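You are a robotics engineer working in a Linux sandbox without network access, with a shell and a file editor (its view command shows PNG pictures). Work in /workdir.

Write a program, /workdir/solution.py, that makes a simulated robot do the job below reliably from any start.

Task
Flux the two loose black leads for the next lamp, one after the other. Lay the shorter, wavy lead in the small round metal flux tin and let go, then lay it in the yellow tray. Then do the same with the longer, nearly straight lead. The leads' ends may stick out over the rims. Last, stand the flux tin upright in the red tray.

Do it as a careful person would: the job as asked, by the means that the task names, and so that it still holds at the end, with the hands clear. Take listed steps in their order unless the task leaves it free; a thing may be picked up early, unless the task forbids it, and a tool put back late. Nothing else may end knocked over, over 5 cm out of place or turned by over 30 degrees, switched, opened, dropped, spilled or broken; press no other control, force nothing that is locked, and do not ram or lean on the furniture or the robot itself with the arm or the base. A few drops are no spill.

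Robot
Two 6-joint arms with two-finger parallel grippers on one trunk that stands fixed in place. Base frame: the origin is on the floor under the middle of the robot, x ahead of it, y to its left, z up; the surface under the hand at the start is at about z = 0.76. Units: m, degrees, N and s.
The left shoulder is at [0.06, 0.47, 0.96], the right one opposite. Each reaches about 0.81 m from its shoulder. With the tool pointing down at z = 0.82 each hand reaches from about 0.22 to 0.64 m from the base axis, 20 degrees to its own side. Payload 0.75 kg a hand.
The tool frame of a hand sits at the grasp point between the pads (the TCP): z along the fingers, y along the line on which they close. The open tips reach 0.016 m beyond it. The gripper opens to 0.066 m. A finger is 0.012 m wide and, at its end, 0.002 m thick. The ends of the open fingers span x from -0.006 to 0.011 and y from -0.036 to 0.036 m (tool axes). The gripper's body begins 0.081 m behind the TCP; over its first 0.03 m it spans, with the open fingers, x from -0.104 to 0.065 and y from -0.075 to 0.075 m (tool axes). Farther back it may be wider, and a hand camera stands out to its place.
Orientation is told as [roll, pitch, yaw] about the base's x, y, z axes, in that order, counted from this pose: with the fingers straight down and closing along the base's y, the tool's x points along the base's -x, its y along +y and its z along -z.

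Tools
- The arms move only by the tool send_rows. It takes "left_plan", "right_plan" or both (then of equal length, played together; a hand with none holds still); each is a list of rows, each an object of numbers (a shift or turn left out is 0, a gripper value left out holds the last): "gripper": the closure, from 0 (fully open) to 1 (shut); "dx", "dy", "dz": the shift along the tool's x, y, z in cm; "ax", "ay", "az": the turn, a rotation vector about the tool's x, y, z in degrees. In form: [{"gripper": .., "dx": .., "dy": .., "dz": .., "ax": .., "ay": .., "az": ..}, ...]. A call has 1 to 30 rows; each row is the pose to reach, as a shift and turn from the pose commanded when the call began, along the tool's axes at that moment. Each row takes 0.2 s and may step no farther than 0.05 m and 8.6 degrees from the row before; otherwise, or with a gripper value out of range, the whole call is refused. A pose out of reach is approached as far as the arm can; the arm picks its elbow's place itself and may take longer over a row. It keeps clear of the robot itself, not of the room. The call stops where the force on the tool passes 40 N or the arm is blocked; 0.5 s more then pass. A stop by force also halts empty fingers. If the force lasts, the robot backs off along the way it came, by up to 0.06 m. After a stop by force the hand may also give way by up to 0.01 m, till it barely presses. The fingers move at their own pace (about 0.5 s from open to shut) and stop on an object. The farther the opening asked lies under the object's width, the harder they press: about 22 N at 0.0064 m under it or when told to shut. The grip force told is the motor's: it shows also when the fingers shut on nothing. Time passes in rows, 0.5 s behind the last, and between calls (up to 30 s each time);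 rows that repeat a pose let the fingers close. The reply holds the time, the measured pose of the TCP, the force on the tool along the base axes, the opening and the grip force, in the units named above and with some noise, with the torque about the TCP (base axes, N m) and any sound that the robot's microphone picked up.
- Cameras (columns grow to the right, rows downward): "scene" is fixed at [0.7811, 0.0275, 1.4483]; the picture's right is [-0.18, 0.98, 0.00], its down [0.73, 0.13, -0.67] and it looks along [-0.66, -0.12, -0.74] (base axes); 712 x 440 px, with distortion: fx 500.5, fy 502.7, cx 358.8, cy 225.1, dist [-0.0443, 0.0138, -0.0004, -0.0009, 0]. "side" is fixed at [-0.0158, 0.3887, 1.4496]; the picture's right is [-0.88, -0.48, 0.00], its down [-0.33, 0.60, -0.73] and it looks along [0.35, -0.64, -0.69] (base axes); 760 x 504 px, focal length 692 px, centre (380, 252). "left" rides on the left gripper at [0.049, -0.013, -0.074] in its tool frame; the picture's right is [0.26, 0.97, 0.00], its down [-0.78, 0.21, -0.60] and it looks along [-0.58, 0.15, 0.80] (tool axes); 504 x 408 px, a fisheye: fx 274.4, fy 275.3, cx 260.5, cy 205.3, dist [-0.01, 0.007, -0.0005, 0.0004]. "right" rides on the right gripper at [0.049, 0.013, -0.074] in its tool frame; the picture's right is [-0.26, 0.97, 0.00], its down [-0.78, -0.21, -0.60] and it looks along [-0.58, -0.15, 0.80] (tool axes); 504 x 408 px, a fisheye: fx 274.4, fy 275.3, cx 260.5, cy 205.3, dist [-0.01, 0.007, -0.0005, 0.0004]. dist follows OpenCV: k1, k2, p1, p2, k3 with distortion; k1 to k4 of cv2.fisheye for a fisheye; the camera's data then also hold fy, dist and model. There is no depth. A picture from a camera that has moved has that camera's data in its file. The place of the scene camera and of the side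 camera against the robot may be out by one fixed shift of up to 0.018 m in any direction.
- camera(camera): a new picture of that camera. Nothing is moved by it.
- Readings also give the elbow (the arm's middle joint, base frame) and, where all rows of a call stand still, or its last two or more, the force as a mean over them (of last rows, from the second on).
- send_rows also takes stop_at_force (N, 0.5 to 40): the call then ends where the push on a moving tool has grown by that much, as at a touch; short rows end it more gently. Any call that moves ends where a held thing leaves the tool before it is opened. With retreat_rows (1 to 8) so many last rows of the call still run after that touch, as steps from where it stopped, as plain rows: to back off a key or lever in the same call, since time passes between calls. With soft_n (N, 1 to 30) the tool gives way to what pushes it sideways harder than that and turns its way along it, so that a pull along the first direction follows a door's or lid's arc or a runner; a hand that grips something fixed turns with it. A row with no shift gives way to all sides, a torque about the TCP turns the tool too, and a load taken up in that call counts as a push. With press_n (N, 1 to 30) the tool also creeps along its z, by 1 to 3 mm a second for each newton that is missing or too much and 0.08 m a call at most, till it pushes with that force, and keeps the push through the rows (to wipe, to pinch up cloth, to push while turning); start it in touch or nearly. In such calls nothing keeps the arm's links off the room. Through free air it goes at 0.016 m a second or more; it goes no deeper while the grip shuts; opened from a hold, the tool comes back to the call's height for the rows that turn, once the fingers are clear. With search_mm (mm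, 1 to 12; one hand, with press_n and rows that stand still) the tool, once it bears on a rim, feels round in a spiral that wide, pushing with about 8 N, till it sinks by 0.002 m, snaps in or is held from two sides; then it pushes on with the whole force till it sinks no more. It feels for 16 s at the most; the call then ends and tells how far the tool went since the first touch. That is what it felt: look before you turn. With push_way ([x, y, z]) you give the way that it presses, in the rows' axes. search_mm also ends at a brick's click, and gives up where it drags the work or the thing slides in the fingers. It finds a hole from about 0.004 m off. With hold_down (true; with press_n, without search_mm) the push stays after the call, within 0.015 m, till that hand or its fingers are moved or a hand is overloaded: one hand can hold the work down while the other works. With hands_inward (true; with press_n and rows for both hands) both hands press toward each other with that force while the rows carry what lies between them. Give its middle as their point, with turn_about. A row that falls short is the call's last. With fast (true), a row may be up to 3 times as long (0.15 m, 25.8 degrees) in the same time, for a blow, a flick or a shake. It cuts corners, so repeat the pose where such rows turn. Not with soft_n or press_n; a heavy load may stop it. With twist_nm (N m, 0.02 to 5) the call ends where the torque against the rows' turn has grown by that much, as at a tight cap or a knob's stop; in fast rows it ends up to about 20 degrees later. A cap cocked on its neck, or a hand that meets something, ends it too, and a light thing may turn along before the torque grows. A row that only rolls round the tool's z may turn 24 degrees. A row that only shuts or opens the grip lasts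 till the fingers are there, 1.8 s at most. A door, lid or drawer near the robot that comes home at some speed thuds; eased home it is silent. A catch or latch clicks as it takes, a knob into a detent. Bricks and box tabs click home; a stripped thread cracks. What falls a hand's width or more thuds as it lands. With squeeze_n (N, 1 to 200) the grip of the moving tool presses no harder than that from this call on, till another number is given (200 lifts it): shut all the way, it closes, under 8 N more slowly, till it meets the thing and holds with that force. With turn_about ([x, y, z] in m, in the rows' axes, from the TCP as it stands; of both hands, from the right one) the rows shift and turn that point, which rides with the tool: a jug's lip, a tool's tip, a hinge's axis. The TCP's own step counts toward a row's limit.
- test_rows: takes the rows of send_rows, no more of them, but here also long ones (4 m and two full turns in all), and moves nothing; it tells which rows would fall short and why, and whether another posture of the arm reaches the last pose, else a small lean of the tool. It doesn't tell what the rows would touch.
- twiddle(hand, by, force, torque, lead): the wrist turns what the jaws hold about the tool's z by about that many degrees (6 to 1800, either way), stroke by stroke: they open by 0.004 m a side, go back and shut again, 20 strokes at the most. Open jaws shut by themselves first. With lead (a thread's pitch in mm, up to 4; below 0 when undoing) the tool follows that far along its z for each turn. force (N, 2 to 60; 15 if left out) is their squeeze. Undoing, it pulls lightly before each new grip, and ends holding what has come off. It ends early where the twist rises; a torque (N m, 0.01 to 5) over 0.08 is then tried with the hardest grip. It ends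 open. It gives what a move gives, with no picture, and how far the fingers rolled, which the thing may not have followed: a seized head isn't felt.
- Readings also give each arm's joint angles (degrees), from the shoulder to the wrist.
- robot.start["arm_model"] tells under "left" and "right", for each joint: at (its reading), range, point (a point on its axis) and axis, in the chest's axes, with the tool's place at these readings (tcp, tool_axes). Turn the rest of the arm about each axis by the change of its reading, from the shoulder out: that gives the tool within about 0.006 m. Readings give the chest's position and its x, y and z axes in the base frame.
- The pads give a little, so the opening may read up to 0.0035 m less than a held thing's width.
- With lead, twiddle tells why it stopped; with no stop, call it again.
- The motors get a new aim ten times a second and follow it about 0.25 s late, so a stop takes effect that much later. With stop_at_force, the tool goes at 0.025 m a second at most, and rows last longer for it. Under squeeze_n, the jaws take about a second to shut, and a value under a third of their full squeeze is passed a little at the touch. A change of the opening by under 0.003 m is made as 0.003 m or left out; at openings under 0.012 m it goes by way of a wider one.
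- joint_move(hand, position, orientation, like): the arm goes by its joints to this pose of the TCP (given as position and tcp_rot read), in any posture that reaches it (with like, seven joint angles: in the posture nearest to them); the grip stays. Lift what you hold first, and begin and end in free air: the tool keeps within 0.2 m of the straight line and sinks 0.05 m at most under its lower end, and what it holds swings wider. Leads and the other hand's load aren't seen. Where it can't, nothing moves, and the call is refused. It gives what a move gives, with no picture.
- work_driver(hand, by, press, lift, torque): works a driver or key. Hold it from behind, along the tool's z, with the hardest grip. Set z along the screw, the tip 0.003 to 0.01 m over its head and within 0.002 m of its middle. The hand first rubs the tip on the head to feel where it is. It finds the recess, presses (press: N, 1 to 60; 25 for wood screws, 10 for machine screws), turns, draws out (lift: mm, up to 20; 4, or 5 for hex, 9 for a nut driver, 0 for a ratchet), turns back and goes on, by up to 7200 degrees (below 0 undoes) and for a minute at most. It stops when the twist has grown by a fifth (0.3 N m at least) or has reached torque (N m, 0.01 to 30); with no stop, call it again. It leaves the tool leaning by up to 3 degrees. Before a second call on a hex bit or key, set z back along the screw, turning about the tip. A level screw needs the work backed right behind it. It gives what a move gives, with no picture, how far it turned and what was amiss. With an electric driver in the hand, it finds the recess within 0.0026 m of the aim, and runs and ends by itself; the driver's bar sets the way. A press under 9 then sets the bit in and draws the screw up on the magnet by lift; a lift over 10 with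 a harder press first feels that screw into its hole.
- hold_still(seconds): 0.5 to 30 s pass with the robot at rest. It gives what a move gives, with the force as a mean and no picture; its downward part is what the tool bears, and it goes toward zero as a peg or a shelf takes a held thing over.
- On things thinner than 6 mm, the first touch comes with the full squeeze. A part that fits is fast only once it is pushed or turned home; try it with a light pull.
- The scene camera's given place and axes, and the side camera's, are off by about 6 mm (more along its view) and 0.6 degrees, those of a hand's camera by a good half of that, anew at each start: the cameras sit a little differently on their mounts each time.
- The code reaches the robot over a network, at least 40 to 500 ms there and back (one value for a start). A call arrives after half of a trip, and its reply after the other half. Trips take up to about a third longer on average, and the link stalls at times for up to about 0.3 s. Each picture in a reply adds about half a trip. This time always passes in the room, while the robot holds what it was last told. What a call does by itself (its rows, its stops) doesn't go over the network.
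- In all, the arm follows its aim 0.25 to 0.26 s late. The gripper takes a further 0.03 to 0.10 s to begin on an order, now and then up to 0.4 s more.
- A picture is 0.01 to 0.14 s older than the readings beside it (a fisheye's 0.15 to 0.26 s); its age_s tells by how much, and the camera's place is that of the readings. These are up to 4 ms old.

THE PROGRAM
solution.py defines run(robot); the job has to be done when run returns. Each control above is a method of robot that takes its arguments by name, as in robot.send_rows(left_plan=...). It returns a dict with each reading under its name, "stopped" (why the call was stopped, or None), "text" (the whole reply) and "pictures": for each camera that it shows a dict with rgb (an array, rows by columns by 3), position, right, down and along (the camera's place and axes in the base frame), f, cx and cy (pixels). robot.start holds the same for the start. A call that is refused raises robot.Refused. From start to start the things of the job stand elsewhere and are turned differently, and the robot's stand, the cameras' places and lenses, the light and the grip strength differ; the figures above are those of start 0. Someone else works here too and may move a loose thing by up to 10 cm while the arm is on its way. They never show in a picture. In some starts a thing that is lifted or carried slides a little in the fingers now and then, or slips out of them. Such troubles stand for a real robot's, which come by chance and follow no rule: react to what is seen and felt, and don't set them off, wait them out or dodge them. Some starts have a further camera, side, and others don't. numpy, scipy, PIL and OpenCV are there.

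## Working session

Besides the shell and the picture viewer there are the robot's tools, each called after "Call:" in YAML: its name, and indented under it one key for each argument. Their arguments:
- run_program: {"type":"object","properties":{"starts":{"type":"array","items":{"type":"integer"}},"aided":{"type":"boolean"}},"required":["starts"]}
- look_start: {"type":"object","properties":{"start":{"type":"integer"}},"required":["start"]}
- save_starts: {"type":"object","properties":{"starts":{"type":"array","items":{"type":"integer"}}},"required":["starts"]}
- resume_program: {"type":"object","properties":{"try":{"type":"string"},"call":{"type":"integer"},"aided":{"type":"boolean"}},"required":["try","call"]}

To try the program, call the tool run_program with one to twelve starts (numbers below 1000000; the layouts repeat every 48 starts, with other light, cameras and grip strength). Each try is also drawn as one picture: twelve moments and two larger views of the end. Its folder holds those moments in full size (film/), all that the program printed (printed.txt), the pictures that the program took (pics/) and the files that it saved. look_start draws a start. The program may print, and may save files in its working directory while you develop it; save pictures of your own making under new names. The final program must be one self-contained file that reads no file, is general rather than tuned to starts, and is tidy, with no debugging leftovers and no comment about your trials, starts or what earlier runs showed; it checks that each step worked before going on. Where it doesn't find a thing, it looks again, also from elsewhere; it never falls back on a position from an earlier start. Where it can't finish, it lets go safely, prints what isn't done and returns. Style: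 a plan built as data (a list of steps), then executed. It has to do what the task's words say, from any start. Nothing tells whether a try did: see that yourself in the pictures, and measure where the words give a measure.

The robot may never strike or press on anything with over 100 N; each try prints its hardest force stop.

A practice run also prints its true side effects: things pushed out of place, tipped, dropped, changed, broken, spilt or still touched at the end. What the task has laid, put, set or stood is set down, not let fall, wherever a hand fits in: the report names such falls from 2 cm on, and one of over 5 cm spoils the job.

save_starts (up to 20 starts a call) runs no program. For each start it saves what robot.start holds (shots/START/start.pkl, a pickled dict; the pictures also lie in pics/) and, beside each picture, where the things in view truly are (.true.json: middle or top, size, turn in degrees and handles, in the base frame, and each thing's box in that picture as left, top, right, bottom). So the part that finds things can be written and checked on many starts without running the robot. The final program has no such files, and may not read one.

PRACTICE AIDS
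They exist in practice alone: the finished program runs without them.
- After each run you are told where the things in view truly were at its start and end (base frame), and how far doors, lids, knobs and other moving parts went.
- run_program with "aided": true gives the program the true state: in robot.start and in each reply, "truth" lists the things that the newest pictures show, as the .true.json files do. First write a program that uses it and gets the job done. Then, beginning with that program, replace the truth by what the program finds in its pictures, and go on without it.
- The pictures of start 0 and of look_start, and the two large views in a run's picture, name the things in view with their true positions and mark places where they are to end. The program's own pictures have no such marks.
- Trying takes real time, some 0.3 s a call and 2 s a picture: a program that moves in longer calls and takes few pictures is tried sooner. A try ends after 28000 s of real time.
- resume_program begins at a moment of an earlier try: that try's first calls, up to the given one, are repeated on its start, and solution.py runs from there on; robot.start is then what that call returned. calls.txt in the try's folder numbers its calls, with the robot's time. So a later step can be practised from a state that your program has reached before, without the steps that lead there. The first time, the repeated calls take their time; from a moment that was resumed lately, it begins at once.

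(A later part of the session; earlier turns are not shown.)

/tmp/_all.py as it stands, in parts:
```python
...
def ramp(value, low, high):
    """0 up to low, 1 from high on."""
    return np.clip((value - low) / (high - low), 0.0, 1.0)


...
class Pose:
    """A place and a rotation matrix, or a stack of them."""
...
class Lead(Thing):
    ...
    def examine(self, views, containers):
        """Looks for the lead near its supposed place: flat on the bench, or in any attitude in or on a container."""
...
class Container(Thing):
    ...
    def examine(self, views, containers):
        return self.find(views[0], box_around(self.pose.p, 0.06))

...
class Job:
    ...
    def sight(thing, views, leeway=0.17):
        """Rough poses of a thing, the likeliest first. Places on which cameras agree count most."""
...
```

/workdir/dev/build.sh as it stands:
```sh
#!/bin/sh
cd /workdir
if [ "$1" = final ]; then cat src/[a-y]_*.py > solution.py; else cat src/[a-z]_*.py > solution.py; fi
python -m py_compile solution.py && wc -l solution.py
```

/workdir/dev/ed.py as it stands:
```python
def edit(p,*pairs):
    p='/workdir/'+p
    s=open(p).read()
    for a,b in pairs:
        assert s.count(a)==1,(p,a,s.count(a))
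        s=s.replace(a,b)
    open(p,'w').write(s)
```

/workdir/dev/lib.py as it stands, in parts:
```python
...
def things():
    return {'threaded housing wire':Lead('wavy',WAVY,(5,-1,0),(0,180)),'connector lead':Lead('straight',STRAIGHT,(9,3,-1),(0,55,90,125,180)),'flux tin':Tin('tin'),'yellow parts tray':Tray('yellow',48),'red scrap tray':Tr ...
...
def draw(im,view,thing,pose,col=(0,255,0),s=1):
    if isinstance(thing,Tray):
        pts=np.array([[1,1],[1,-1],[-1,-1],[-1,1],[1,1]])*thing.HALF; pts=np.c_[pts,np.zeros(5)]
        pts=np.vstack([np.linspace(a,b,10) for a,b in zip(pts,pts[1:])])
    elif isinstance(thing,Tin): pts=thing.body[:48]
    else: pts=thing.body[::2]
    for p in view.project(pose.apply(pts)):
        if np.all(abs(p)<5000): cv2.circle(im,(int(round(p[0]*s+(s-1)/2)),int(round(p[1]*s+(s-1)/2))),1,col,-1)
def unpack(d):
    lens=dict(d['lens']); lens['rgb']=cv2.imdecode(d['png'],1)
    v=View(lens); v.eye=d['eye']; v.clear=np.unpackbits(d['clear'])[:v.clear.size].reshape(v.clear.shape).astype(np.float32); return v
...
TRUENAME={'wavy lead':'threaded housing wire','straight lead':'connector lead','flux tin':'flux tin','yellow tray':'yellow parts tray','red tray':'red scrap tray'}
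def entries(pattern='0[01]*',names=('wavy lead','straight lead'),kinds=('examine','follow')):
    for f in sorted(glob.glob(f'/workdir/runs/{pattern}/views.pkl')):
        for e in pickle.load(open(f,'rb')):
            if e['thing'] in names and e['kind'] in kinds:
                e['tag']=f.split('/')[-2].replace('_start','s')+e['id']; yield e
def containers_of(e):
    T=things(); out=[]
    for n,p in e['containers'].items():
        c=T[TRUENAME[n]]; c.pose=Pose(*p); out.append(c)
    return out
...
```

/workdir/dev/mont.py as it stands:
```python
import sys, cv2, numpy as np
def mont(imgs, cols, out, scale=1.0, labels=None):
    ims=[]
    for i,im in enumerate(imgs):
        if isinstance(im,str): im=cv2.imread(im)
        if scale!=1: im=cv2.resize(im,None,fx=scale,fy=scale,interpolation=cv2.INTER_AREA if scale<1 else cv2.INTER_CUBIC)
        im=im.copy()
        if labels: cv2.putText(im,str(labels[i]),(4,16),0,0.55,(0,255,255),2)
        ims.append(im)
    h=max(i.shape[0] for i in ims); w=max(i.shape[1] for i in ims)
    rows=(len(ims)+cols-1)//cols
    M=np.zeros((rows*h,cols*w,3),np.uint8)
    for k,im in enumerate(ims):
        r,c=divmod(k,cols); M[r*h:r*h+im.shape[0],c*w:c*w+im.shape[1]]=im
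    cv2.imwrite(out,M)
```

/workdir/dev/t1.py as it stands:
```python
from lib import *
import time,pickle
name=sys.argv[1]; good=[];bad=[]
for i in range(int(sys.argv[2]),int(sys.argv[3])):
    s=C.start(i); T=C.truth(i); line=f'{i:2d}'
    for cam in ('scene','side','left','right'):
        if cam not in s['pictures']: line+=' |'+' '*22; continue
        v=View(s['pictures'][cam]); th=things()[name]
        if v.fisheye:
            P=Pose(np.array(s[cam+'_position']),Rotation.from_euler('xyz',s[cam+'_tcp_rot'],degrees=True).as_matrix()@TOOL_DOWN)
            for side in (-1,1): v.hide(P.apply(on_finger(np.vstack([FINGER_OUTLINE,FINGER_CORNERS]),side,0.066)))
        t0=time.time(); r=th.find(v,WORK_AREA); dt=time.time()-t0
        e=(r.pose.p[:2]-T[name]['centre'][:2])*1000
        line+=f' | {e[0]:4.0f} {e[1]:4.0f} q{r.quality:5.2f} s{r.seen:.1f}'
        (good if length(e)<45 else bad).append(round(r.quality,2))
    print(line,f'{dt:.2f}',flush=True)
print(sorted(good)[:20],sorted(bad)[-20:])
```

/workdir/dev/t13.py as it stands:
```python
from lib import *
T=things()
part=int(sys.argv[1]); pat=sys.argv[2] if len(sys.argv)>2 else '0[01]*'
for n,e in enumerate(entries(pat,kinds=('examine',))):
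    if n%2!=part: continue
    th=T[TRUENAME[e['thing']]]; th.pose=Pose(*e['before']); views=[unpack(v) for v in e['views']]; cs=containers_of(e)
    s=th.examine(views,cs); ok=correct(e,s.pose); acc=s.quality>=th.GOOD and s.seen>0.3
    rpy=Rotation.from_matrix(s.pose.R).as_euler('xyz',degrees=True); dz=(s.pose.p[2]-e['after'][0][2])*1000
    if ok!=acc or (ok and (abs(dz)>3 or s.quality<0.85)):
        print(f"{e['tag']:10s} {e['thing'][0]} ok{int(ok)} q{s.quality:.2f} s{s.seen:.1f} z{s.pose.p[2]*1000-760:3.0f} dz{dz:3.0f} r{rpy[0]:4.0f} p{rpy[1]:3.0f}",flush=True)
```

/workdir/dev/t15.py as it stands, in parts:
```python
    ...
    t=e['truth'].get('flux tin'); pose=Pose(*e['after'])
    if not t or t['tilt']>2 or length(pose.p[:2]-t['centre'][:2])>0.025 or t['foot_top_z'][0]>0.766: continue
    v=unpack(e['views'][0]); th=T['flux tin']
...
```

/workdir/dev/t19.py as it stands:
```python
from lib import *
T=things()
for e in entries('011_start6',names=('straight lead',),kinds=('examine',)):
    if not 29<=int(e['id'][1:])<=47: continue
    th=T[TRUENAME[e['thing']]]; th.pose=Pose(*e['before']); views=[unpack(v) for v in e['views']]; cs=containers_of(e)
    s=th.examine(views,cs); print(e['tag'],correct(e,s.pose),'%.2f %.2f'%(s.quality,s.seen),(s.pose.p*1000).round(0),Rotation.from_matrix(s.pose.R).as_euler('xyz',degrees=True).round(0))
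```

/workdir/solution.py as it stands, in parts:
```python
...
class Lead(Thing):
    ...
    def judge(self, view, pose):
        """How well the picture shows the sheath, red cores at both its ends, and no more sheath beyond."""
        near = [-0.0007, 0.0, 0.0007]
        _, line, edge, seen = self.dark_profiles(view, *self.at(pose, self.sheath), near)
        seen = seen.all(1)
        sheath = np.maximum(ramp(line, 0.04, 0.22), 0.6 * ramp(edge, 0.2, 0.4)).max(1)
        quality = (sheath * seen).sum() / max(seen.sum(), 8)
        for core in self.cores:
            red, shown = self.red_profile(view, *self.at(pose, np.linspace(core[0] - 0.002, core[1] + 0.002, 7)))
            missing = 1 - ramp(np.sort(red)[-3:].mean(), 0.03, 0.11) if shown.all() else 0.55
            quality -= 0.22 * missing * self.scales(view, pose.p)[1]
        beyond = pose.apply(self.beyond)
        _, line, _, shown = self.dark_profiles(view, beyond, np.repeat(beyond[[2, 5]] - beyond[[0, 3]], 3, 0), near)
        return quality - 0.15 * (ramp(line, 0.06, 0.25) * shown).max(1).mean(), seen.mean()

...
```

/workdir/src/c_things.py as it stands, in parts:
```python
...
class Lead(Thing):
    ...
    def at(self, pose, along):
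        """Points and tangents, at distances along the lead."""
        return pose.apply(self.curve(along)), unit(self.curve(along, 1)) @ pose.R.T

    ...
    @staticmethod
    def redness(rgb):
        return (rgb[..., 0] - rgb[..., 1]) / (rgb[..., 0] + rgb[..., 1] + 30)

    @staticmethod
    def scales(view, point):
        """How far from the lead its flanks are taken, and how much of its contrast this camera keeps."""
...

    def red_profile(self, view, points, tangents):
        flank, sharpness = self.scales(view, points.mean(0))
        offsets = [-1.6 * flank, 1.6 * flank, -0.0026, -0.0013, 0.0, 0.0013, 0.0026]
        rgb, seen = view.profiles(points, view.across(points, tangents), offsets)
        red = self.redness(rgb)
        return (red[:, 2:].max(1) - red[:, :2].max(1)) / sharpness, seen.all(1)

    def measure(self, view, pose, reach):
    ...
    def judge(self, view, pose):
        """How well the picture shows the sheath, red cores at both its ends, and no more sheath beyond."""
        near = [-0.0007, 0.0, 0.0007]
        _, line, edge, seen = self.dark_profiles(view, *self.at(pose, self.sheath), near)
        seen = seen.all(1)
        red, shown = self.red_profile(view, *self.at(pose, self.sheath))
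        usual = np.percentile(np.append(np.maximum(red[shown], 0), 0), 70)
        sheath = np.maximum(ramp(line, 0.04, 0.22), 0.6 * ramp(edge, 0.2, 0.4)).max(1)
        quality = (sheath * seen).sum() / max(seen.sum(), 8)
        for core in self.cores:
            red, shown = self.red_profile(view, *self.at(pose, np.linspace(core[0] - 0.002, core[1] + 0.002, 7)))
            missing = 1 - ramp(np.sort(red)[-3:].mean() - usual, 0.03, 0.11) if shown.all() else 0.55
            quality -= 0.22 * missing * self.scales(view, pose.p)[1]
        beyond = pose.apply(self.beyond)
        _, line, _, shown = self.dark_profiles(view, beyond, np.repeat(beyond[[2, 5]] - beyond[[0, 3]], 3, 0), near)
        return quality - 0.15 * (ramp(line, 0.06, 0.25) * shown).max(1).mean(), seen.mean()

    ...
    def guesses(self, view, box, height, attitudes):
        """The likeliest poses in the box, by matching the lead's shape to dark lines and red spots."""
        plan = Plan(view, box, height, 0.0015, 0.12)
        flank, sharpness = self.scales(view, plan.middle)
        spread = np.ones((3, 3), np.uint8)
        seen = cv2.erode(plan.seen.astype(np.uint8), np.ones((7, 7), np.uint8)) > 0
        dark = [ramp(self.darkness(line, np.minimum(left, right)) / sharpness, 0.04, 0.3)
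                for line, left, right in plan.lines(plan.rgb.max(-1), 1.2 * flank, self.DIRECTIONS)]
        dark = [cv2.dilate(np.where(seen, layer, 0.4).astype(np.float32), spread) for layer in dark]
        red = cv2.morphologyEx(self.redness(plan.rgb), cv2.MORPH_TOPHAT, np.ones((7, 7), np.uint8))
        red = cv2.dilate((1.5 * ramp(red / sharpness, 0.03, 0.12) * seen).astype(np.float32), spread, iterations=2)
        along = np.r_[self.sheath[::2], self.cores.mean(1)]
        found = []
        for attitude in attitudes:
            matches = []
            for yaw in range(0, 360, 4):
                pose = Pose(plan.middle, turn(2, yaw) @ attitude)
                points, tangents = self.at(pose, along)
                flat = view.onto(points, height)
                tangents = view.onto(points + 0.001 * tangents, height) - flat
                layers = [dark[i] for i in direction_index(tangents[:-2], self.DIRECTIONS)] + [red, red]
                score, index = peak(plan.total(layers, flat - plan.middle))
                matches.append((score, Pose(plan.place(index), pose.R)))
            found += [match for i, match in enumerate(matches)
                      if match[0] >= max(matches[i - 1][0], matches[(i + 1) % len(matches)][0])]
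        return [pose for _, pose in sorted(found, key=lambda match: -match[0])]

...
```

View /workdir/dev/m.png

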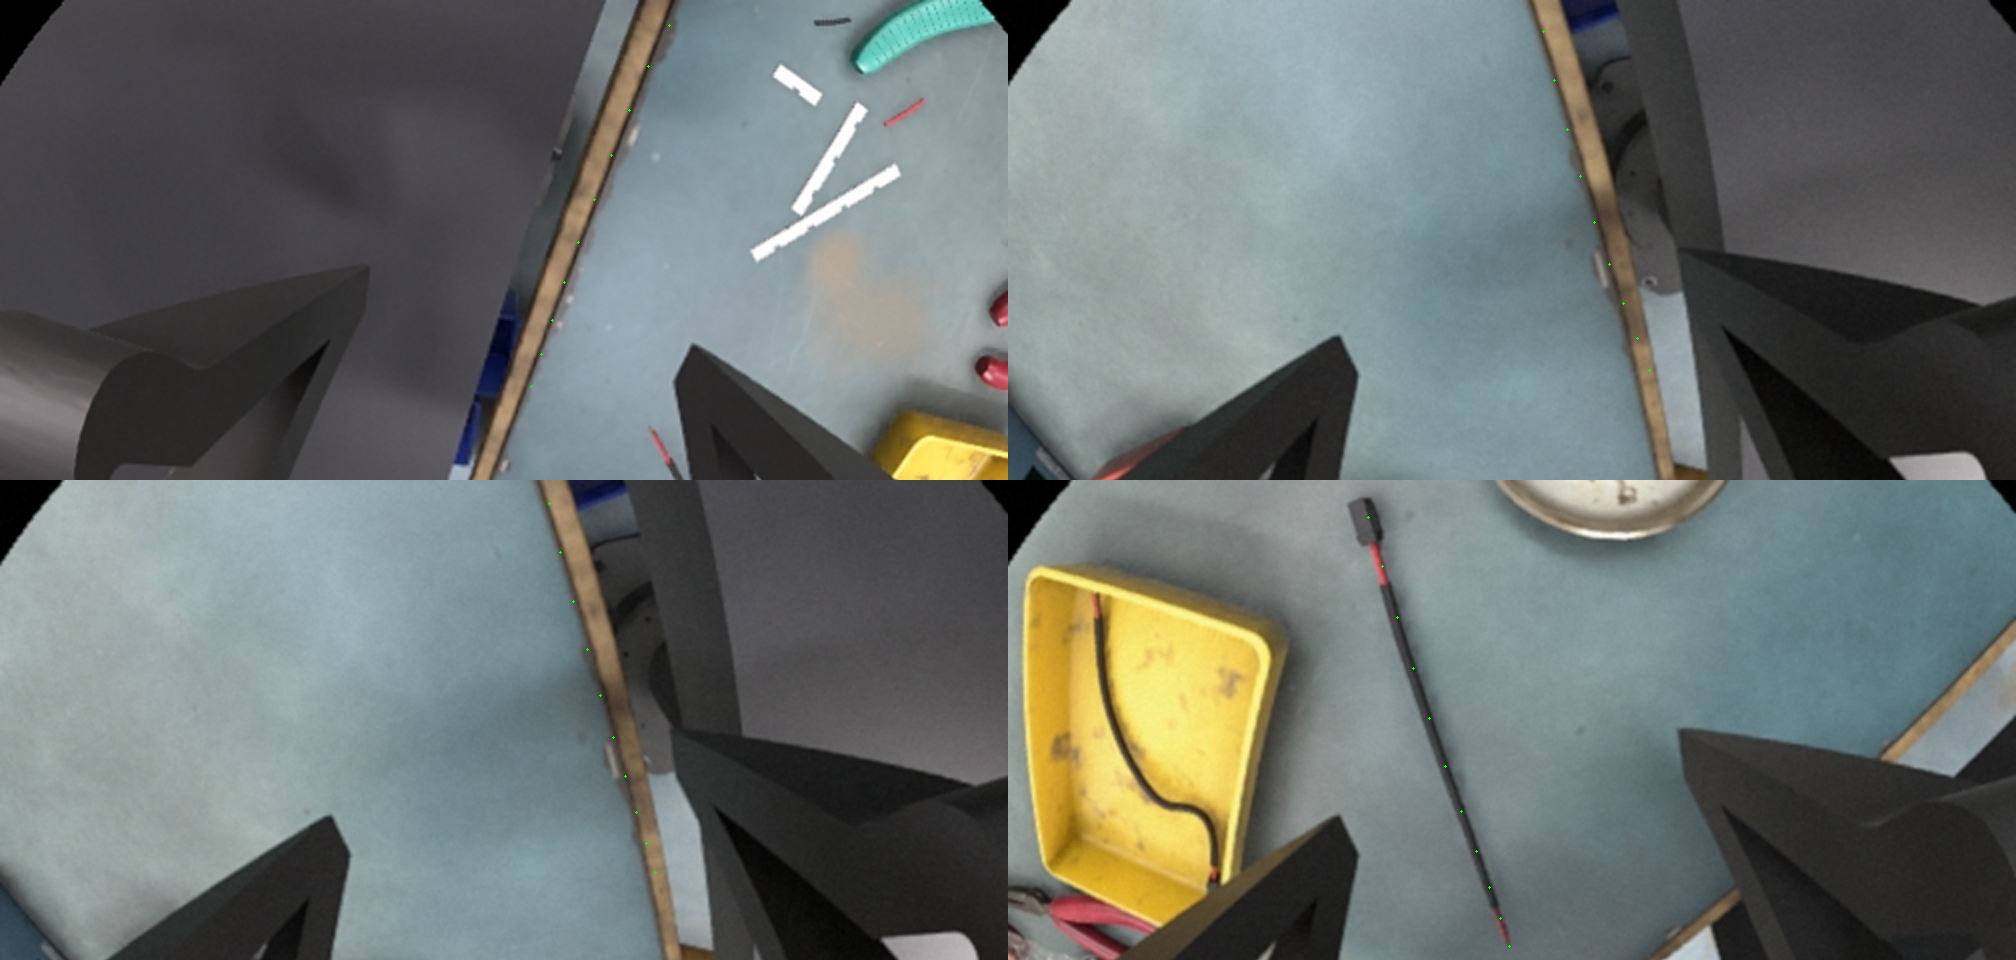

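```bash
cd /workdir/dev; python - <<'E'
from ed import edit
edit('src/c_things.py',
('''        red, shown = self.red_profile(view, *self.at(pose, self.sheath))
        usual = np.percentile(np.append(np.maximum(red[shown], 0), 0), 70)
''',''),
('ramp(np.sort(red)[-3:].mean() - usual, 0.03, 0.11)','ramp(np.sort(red)[-3:].mean(), 0.03, 0.11)'),
('''        return (rgb[..., 0] - rgb[..., 1]) / (rgb[..., 0] + rgb[..., 1] + 30)
''','''        """How much redder than green a colour is; the orange of wood doesn't count."""
        red, green, blue = np.moveaxis(rgb, -1, 0)
        return (red - green - np.clip(green - blue, 0, np.maximum(red - green, 0))) / (red + green + 30)
'''))
E
python t19.py | grep False; for n in 'connector lead' 'threaded housing wire'; do (python t1.py "$n" 0 17 > o1.txt &  python t1.py "$n" 17 34 > o2.txt; wait); cat o1.txt o2.txt | sed 's/np.float64//g;s/[()]//g' | awk '/^\[/ || /[0-9][0-9][0-9] +q ?(0\.[8-9]|1)/'; done
```

```text
011s6v31 False 0.35 1.00 [477. 198. 763.] [-180.    0.   18.]
011s6v34 False 0.85 0.48 [453. 165. 763.] [  -0.   -0. -163.]
011s6v35 False 0.22 1.00 [499. 193. 763.] [  90.    0. -143.]
011s6v36 False 0.66 0.27 [ 590. -130.  763.] [90.  0. 96.]
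011s6v39 False 0.58 0.97 [213. 151. 763.] [180.  -0. -91.]
011s6v41 False 0.65 1.00 [ 208. -283.  763.] [90. -0. 93.]
011s6v42 False 0.30 0.79 [463. -12. 768.] [-179.   16.  109.]
011s6v43 False 0.65 1.00 [ 207. -284.  763.] [90. -0. 93.]
 2 |    3    3 q 1.00 s1.0 |    8   10 q 1.00 s1.0 |   -2    2 q 0.93 s0.7 |   34  311 q 0.92 s0.4 0.64
 4 |   17   -7 q 1.00 s1.0 |    4   -5 q 1.00 s1.0 |    4  229 q 0.89 s0.4 |   -4   -4 q 0.88 s0.5 0.65
 6 |    5  -14 q 0.99 s1.0 |   -3  -14 q 1.00 s1.0 |    2  247 q 0.79 s0.4 |   86  234 q 0.80 s0.4 0.66
12 |  169 -194 q 0.82 s1.0 |  -12   10 q 1.00 s1.0 |   19   -7 q 0.79 s0.2 |  172 -212 q 0.70 s0.8 0.68
[0.79, 0.85, 0.88, 0.89, 0.91, 0.92, 0.93, 0.93, 0.93, 0.99, 0.99, 1.0, 1.0, 1.0, 1.0, 1.0, 1.0, 1.0, 1.0, 1.0] [0.37, 0.55, 0.65, 0.65, 0.7, 0.71, 0.71, 0.71, 0.79, 0.8, 0.82, 0.89, 0.92]
[0.75, 0.86, 0.86, 0.88, 0.89, 0.89, 0.89, 0.9, 0.9, 0.91, 0.92, 0.93, 0.93, 0.95, 0.99, 0.99, 0.99, 1.0, 1.0, 1.0] [0.6, 0.64, 0.64, 0.65, 0.65, 0.67, 0.68, 0.69, 0.7, 0.7, 0.71, 0.73, 0.73]
 4 |   16   -5 q 1.00 s1.0 |    5   -2 q 0.73 s1.0 |   -4  -18 q 0.89 s0.3 |   -6 -251 q 0.82 s0.4 0.34
12 |  -15   17 q 1.00 s1.0 |  -13   13 q 1.00 s1.0 |  116 -282 q 0.79 s0.2 |  288 -553 q 0.90 s0.5 0.33
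[0.73, 0.74, 0.8, 0.84, 0.84, 0.85, 0.88, 0.89, 0.89, 0.9, 0.91, 0.92, 0.92, 0.92, 0.92, 0.94, 0.94, 0.95, 0.96, 0.96] [0.26, 0.51, 0.6, 0.62, 0.62, 0.64, 0.74, 0.77, 0.79, 0.79, 0.79, 0.8, 0.82, 0.9]
18 |   -8   -2 q 1.00 s1.0 |    5  -11 q 1.00 s1.0 |  135 -244 q 0.93 s0.4 |  253  179 q 0.78 s0.2 0.34
19 |  -15    2 q 0.99 s1.0 |   -2   -7 q 0.98 s1.0 |   67 -276 q 0.85 s0.4 |  -12  -31 q 0.96 s1.0 0.33
22 |   -6  -21 q 1.00 s1.0 |   -3  -11 q 1.00 s1.0 |  -24   -2 q 0.98 s1.0 |  -63 -378 q 0.88 s0.3 0.34
24 |   -1  -14 q 1.00 s1.0 |  -11  -11 q 1.00 s1.0 |   -1  -10 q 0.88 s0.9 |  -30 -389 q 0.89 s0.3 0.33
32 |   10   13 q 0.99 s1.0 |    2   13 q 1.00 s1.0 |    2   -5 q 0.88 s0.4 |   44 -341 q 0.86 s0.2 0.32
[0.82, 0.86, 0.86, 0.88, 0.88, 0.89, 0.89, 0.9, 0.9, 0.91, 0.91, 0.92, 0.92, 0.92, 0.94, 0.94, 0.95, 0.95, 0.95, 0.96] [0.51, 0.53, 0.57, 0.67, 0.69, 0.7, 0.71, 0.73, 0.76, 0.78, 0.85, 0.86, 0.88, 0.89, 0.93]
```

```bash
cd /workdir/dev; (python t13.py 0 '01[01]*' > o1.txt & python t13.py 1 '01[01]*' > o2.txt; wait); cat o1.txt o2.txt | sort
```

```text
010s0v18   s ok1 q0.96 s1.0 z 31 dz  8 r -97 p -7
010s0v22   s ok1 q0.93 s1.0 z 35 dz  4 r -90 p  5
010s10v04  w ok1 q0.82 s1.0 z  3 dz -0 r  -0 p  2
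010s10v05  w ok1 q0.77 s1.0 z  2 dz -0 r  -1 p  3
010s10v11  w ok0 q0.85 s1.0 z 30 dz  2 r -83 p-20
010s10v13  w ok0 q0.77 s1.0 z 30 dz  2 r  92 p 21
010s10v14  w ok0 q0.78 s1.0 z 30 dz  2 r  92 p 19
010s10v17  w ok1 q0.79 s1.0 z  3 dz  5 r  -0 p  1
010s10v19  w ok0 q0.75 s1.0 z 30 dz  2 r  85 p 16
010s10v27  w ok1 q0.74 s1.0 z  2 dz -2 r  -0 p  2
010s10v28  w ok0 q0.75 s1.0 z 30 dz  1 r -72 p-29
010s10v29  w ok0 q0.78 s1.0 z 31 dz -4 r  85 p 20
010s10v32  w ok1 q0.76 s1.0 z  2 dz  1 r  -0 p  2
010s10v33  w ok0 q0.75 s1.0 z 12 dz-22 r-100 p -0
010s10v34  w ok0 q0.76 s1.0 z 28 dz  0 r -80 p-22
010s10v43  s ok1 q0.82 s1.0 z 18 dz -1 r-122 p-11
010s10v55  w ok0 q0.78 s0.9 z 36 dz -1 r 134 p-10
010s10v56  s ok1 q0.89 s1.0 z 32 dz  3 r  60 p -1
010s29v20  s ok1 q0.98 s1.0 z 24 dz  4 r -64 p-11
010s2v10   w ok1 q0.99 s1.0 z  9 dz  3 r  23 p  3
010s3v09   w ok1 q0.77 s1.0 z 16 dz  0 r  83 p 14
010s3v12   s ok1 q0.88 s1.0 z 24 dz 23 r  96 p -1
010s3v19   s ok1 q0.98 s1.0 z 22 dz 21 r  97 p  3
010s3v21   s ok1 q0.96 s1.0 z 23 dz 21 r 106 p -2
010s3v23   s ok1 q0.92 s1.0 z 22 dz 20 r  97 p  4
010s3v28   s ok1 q0.94 s1.0 z 21 dz 20 r  85 p -0
010s3v30   s ok1 q0.99 s1.0 z 21 dz 17 r 114 p  1
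011s10v03  w ok1 q0.85 s1.0 z  3 dz -0 r  -0 p  2
011s10v07  w ok0 q0.88 s0.4 z  3 dz  0 r  -0 p -0
011s10v41  w ok0 q0.88 s0.4 z  3 dz  0 r  -0 p -0
011s21v30  s ok1 q0.86 s1.0 z 32 dz -3 r 178 p  4
011s25v07  w ok1 q0.69 s1.0 z 27 dz  0 r  36 p 17
011s25v08  w ok1 q0.67 s1.0 z 27 dz  0 r  37 p 18
011s25v09  w ok1 q0.95 s1.0 z 39 dz 25 r -21 p 18
011s25v11  w ok1 q0.85 s1.0 z 26 dz -0 r 132 p 22
011s25v14  w ok1 q0.61 s1.0 z 20 dz -0 r-152 p  6
011s25v16  w ok1 q0.68 s1.0 z 19 dz -1 r-166 p 11
011s25v29  w ok0 q0.85 s1.0 z 31 dz-14 r  53 p  3
011s32v18  s ok1 q0.87 s1.0 z 23 dz -5 r  80 p  1
011s32v40  w ok1 q0.96 s1.0 z 12 dz-13 r  15 p  4
011s3v13   s ok1 q0.92 s1.0 z 25 dz -7 r 100 p -3
011s4v07   w ok1 q0.82 s1.0 z 28 dz  0 r  39 p 21
011s4v10   w ok1 q0.99 s1.0 z  7 dz -6 r  11 p  7
011s5v25   s ok1 q0.76 s1.0 z 29 dz  0 r  70 p -0
011s6v34   s ok0 q0.85 s0.5 z  3 dz  0 r  -0 p -0
```

```bash
cd /workdir/dev; cat > t21.py <<'E'
from lib import *
T=things(); ims=[]; tags=sys.argv[1].split(',')
for e in entries('0[01]*',kinds=('examine',)):
    if e['tag'] not in tags: continue
    th=T[TRUENAME[e['thing']]]; th.pose=Pose(*e['before']); views=[unpack(v) for v in e['views']]; cs=containers_of(e)
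    s=th.examine(views,cs); t=e['truth'].get(TRUENAME[e['thing']])
    print(e['tag'],'%.2f'%s.quality,(s.pose.p*1000).round(0),Rotation.from_matrix(s.pose.R).as_euler('xyz',degrees=True).round(0),t and (t['centre'],t['yaw'],t['tilt'],t['foot_top_z']))
    im=np.ascontiguousarray(views[0].lens['rgb'][:,:,::-1]); draw(im,views[0],th,s.pose); cv2.putText(im,e['tag'],(4,16),0,0.6,(0,255,255),2); ims.append(im)
cv2.imwrite('m.png',np.hstack(ims))
E
python t21.py 010s10v11,010s10v13,011s25v14,011s25v16
```

```text
010s10v11 0.85 [384.  -9. 790.] [-83. -20. -61.] ([0.245, 0.045, 0.764], -95.0, 0, [0.757, 0.772])
010s10v13 0.77 [374. -15. 790.] [ 92.  21. 121.] ([0.245, 0.045, 0.764], -95.0, 0, [0.757, 0.772])
011s25v14 0.61 [472.  48. 780.] [-152.    6.   21.] ([0.473, 0.042, 0.778], 9.0, 0, [0.764, 0.793])
011s25v16 0.68 [468.  34. 779.] [-166.   11.   23.] ([0.473, 0.042, 0.778], 9.0, 0, [0.764, 0.793])
```

View /workdir/dev/m.png

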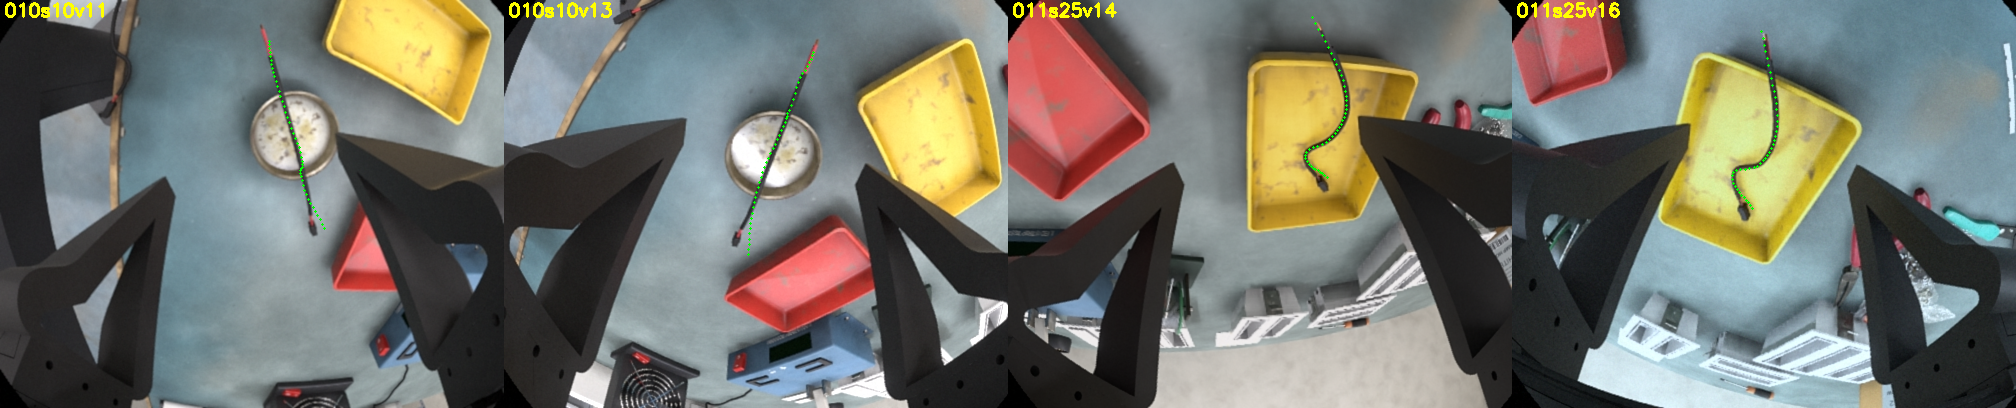

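```bash
cd /workdir/dev; python - <<'E'
from ed import edit
edit('src/c_things.py',
('''    def redness(rgb):
        """How much redder than green a colour is; the orange of wood doesn't count."""
        red, green, blue = np.moveaxis(rgb, -1, 0)
        return (red - green - np.clip(green - blue, 0, np.maximum(red - green, 0))) / (red + green + 30)
''','''    def tints(rgb):
        """How red and how yellow colours are."""
        red, green, blue = np.moveaxis(rgb, -1, 0)
        return np.array([red - green, green - blue]) / (red + green + 30)
'''),
('''    def red_profile(self, view, points, tangents):
''','''    def red_profile(self, view, points, tangents):
        """How much redder than both flanks a line is, without being yellower, and what is in sight."""
'''),
('''        red = self.redness(rgb)
        return (red[:, 2:].max(1) - red[:, :2].max(1)) / sharpness, seen.all(1)
''','''        tints = self.tints(rgb)
        redder, yellower = tints[..., 2:] - tints[..., :2].max(-1, keepdims=True)
        return (redder - np.maximum(yellower, 0)).max(1) / sharpness, seen.all(1)
'''),
('self.redness(plan.rgb)','self.tints(plan.rgb)[0]'))
E
python t19.py | grep False;  (python t13.py 0 '011*' > o1.txt & python t13.py 1 '011*' > o2.txt; wait); cat o1.txt o2.txt | sort; for n in 'connector lead' 'threaded housing wire'; do (python t1.py "$n" 0 17 > o1.txt &  python t1.py "$n" 17 34 > o2.txt; wait); cat o1.txt o2.txt | sed 's/np.float64//g;s/[()]//g' | awk '/^\[/'; done
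```

```text
011s6v31 False 0.35 1.00 [477. 198. 763.] [-180.    0.   18.]
011s6v34 False 0.85 0.48 [453. 165. 763.] [  -0.   -0. -163.]
011s6v35 False 0.20 1.00 [464. 194. 763.] [  -0.   -0. -164.]
011s6v36 False 0.66 0.27 [ 590. -130.  763.] [90.  0. 96.]
011s6v39 False 0.65 1.00 [213. 153. 763.] [56.  0. 89.]
011s6v41 False 0.65 1.00 [ 207. -278.  763.] [90. -0. 93.]
011s6v42 False 0.30 0.79 [463. -12. 768.] [-179.   16.  109.]
011s6v43 False 0.60 1.00 [ 206. -289.  763.] [125.  -0.  94.]
011s10v03  w ok1 q0.85 s1.0 z  3 dz  0 r  -0 p  1
011s10v07  w ok0 q0.88 s0.4 z  3 dz  0 r  -0 p -0
011s10v41  w ok0 q0.88 s0.4 z  3 dz  0 r  -0 p -0
011s21v09  w ok1 q0.82 s1.0 z 29 dz  0 r  48 p 18
011s25v07  w ok1 q0.69 s1.0 z 28 dz  0 r  37 p 17
011s25v08  w ok1 q0.66 s1.0 z 27 dz  0 r  37 p 18
011s25v14  w ok1 q0.64 s1.0 z 20 dz -0 r-154 p  6
011s25v16  w ok1 q0.80 s1.0 z 19 dz  0 r-173 p 11
011s25v24  s ok1 q0.85 s1.0 z 36 dz -0 r -80 p -6
011s25v29  w ok0 q0.78 s1.0 z 39 dz -6 r  52 p -6
011s32v18  s ok1 q0.87 s1.0 z 23 dz -5 r  79 p  1
011s4v07   w ok1 q0.81 s1.0 z 28 dz  0 r  39 p 21
011s5v25   s ok1 q0.75 s1.0 z 29 dz  0 r 105 p  2
011s6v17   s ok0 q0.92 s1.0 z 34 dz  7 r -66 p-13
011s6v34   s ok0 q0.85 s0.5 z  3 dz  0 r  -0 p -0
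[0.79, 0.85, 0.88, 0.89, 0.91, 0.92, 0.93, 0.93, 0.93, 0.98, 0.99, 1.0, 1.0, 1.0, 1.0, 1.0, 1.0, 1.0, 1.0, 1.0] [0.23, 0.57, 0.61, 0.65, 0.7, 0.71, 0.71, 0.72, 0.78, 0.8, 0.82, 0.89, 0.92]
[0.72, 0.86, 0.86, 0.88, 0.89, 0.89, 0.89, 0.9, 0.9, 0.91, 0.92, 0.92, 0.93, 0.95, 0.99, 0.99, 0.99, 1.0, 1.0, 1.0] [0.6, 0.6, 0.62, 0.62, 0.64, 0.67, 0.68, 0.68, 0.68, 0.69, 0.7, 0.7, 0.73]
[0.73, 0.74, 0.8, 0.84, 0.85, 0.85, 0.88, 0.89, 0.89, 0.89, 0.9, 0.91, 0.92, 0.92, 0.92, 0.92, 0.93, 0.96, 0.96, 0.96] [0.25, 0.49, 0.51, 0.61, 0.62, 0.64, 0.71, 0.77, 0.79, 0.79, 0.79, 0.8, 0.83, 0.9]
[0.82, 0.86, 0.86, 0.87, 0.88, 0.88, 0.88, 0.89, 0.89, 0.9, 0.91, 0.92, 0.92, 0.92, 0.94, 0.94, 0.95, 0.95, 0.96, 0.96] [0.34, 0.51, 0.53, 0.54, 0.63, 0.67, 0.7, 0.71, 0.76, 0.78, 0.85, 0.86, 0.88, 0.89, 0.93]
```

```bash
cd /workdir; sh dev/build.sh
```

```text
1395 solution.py
```

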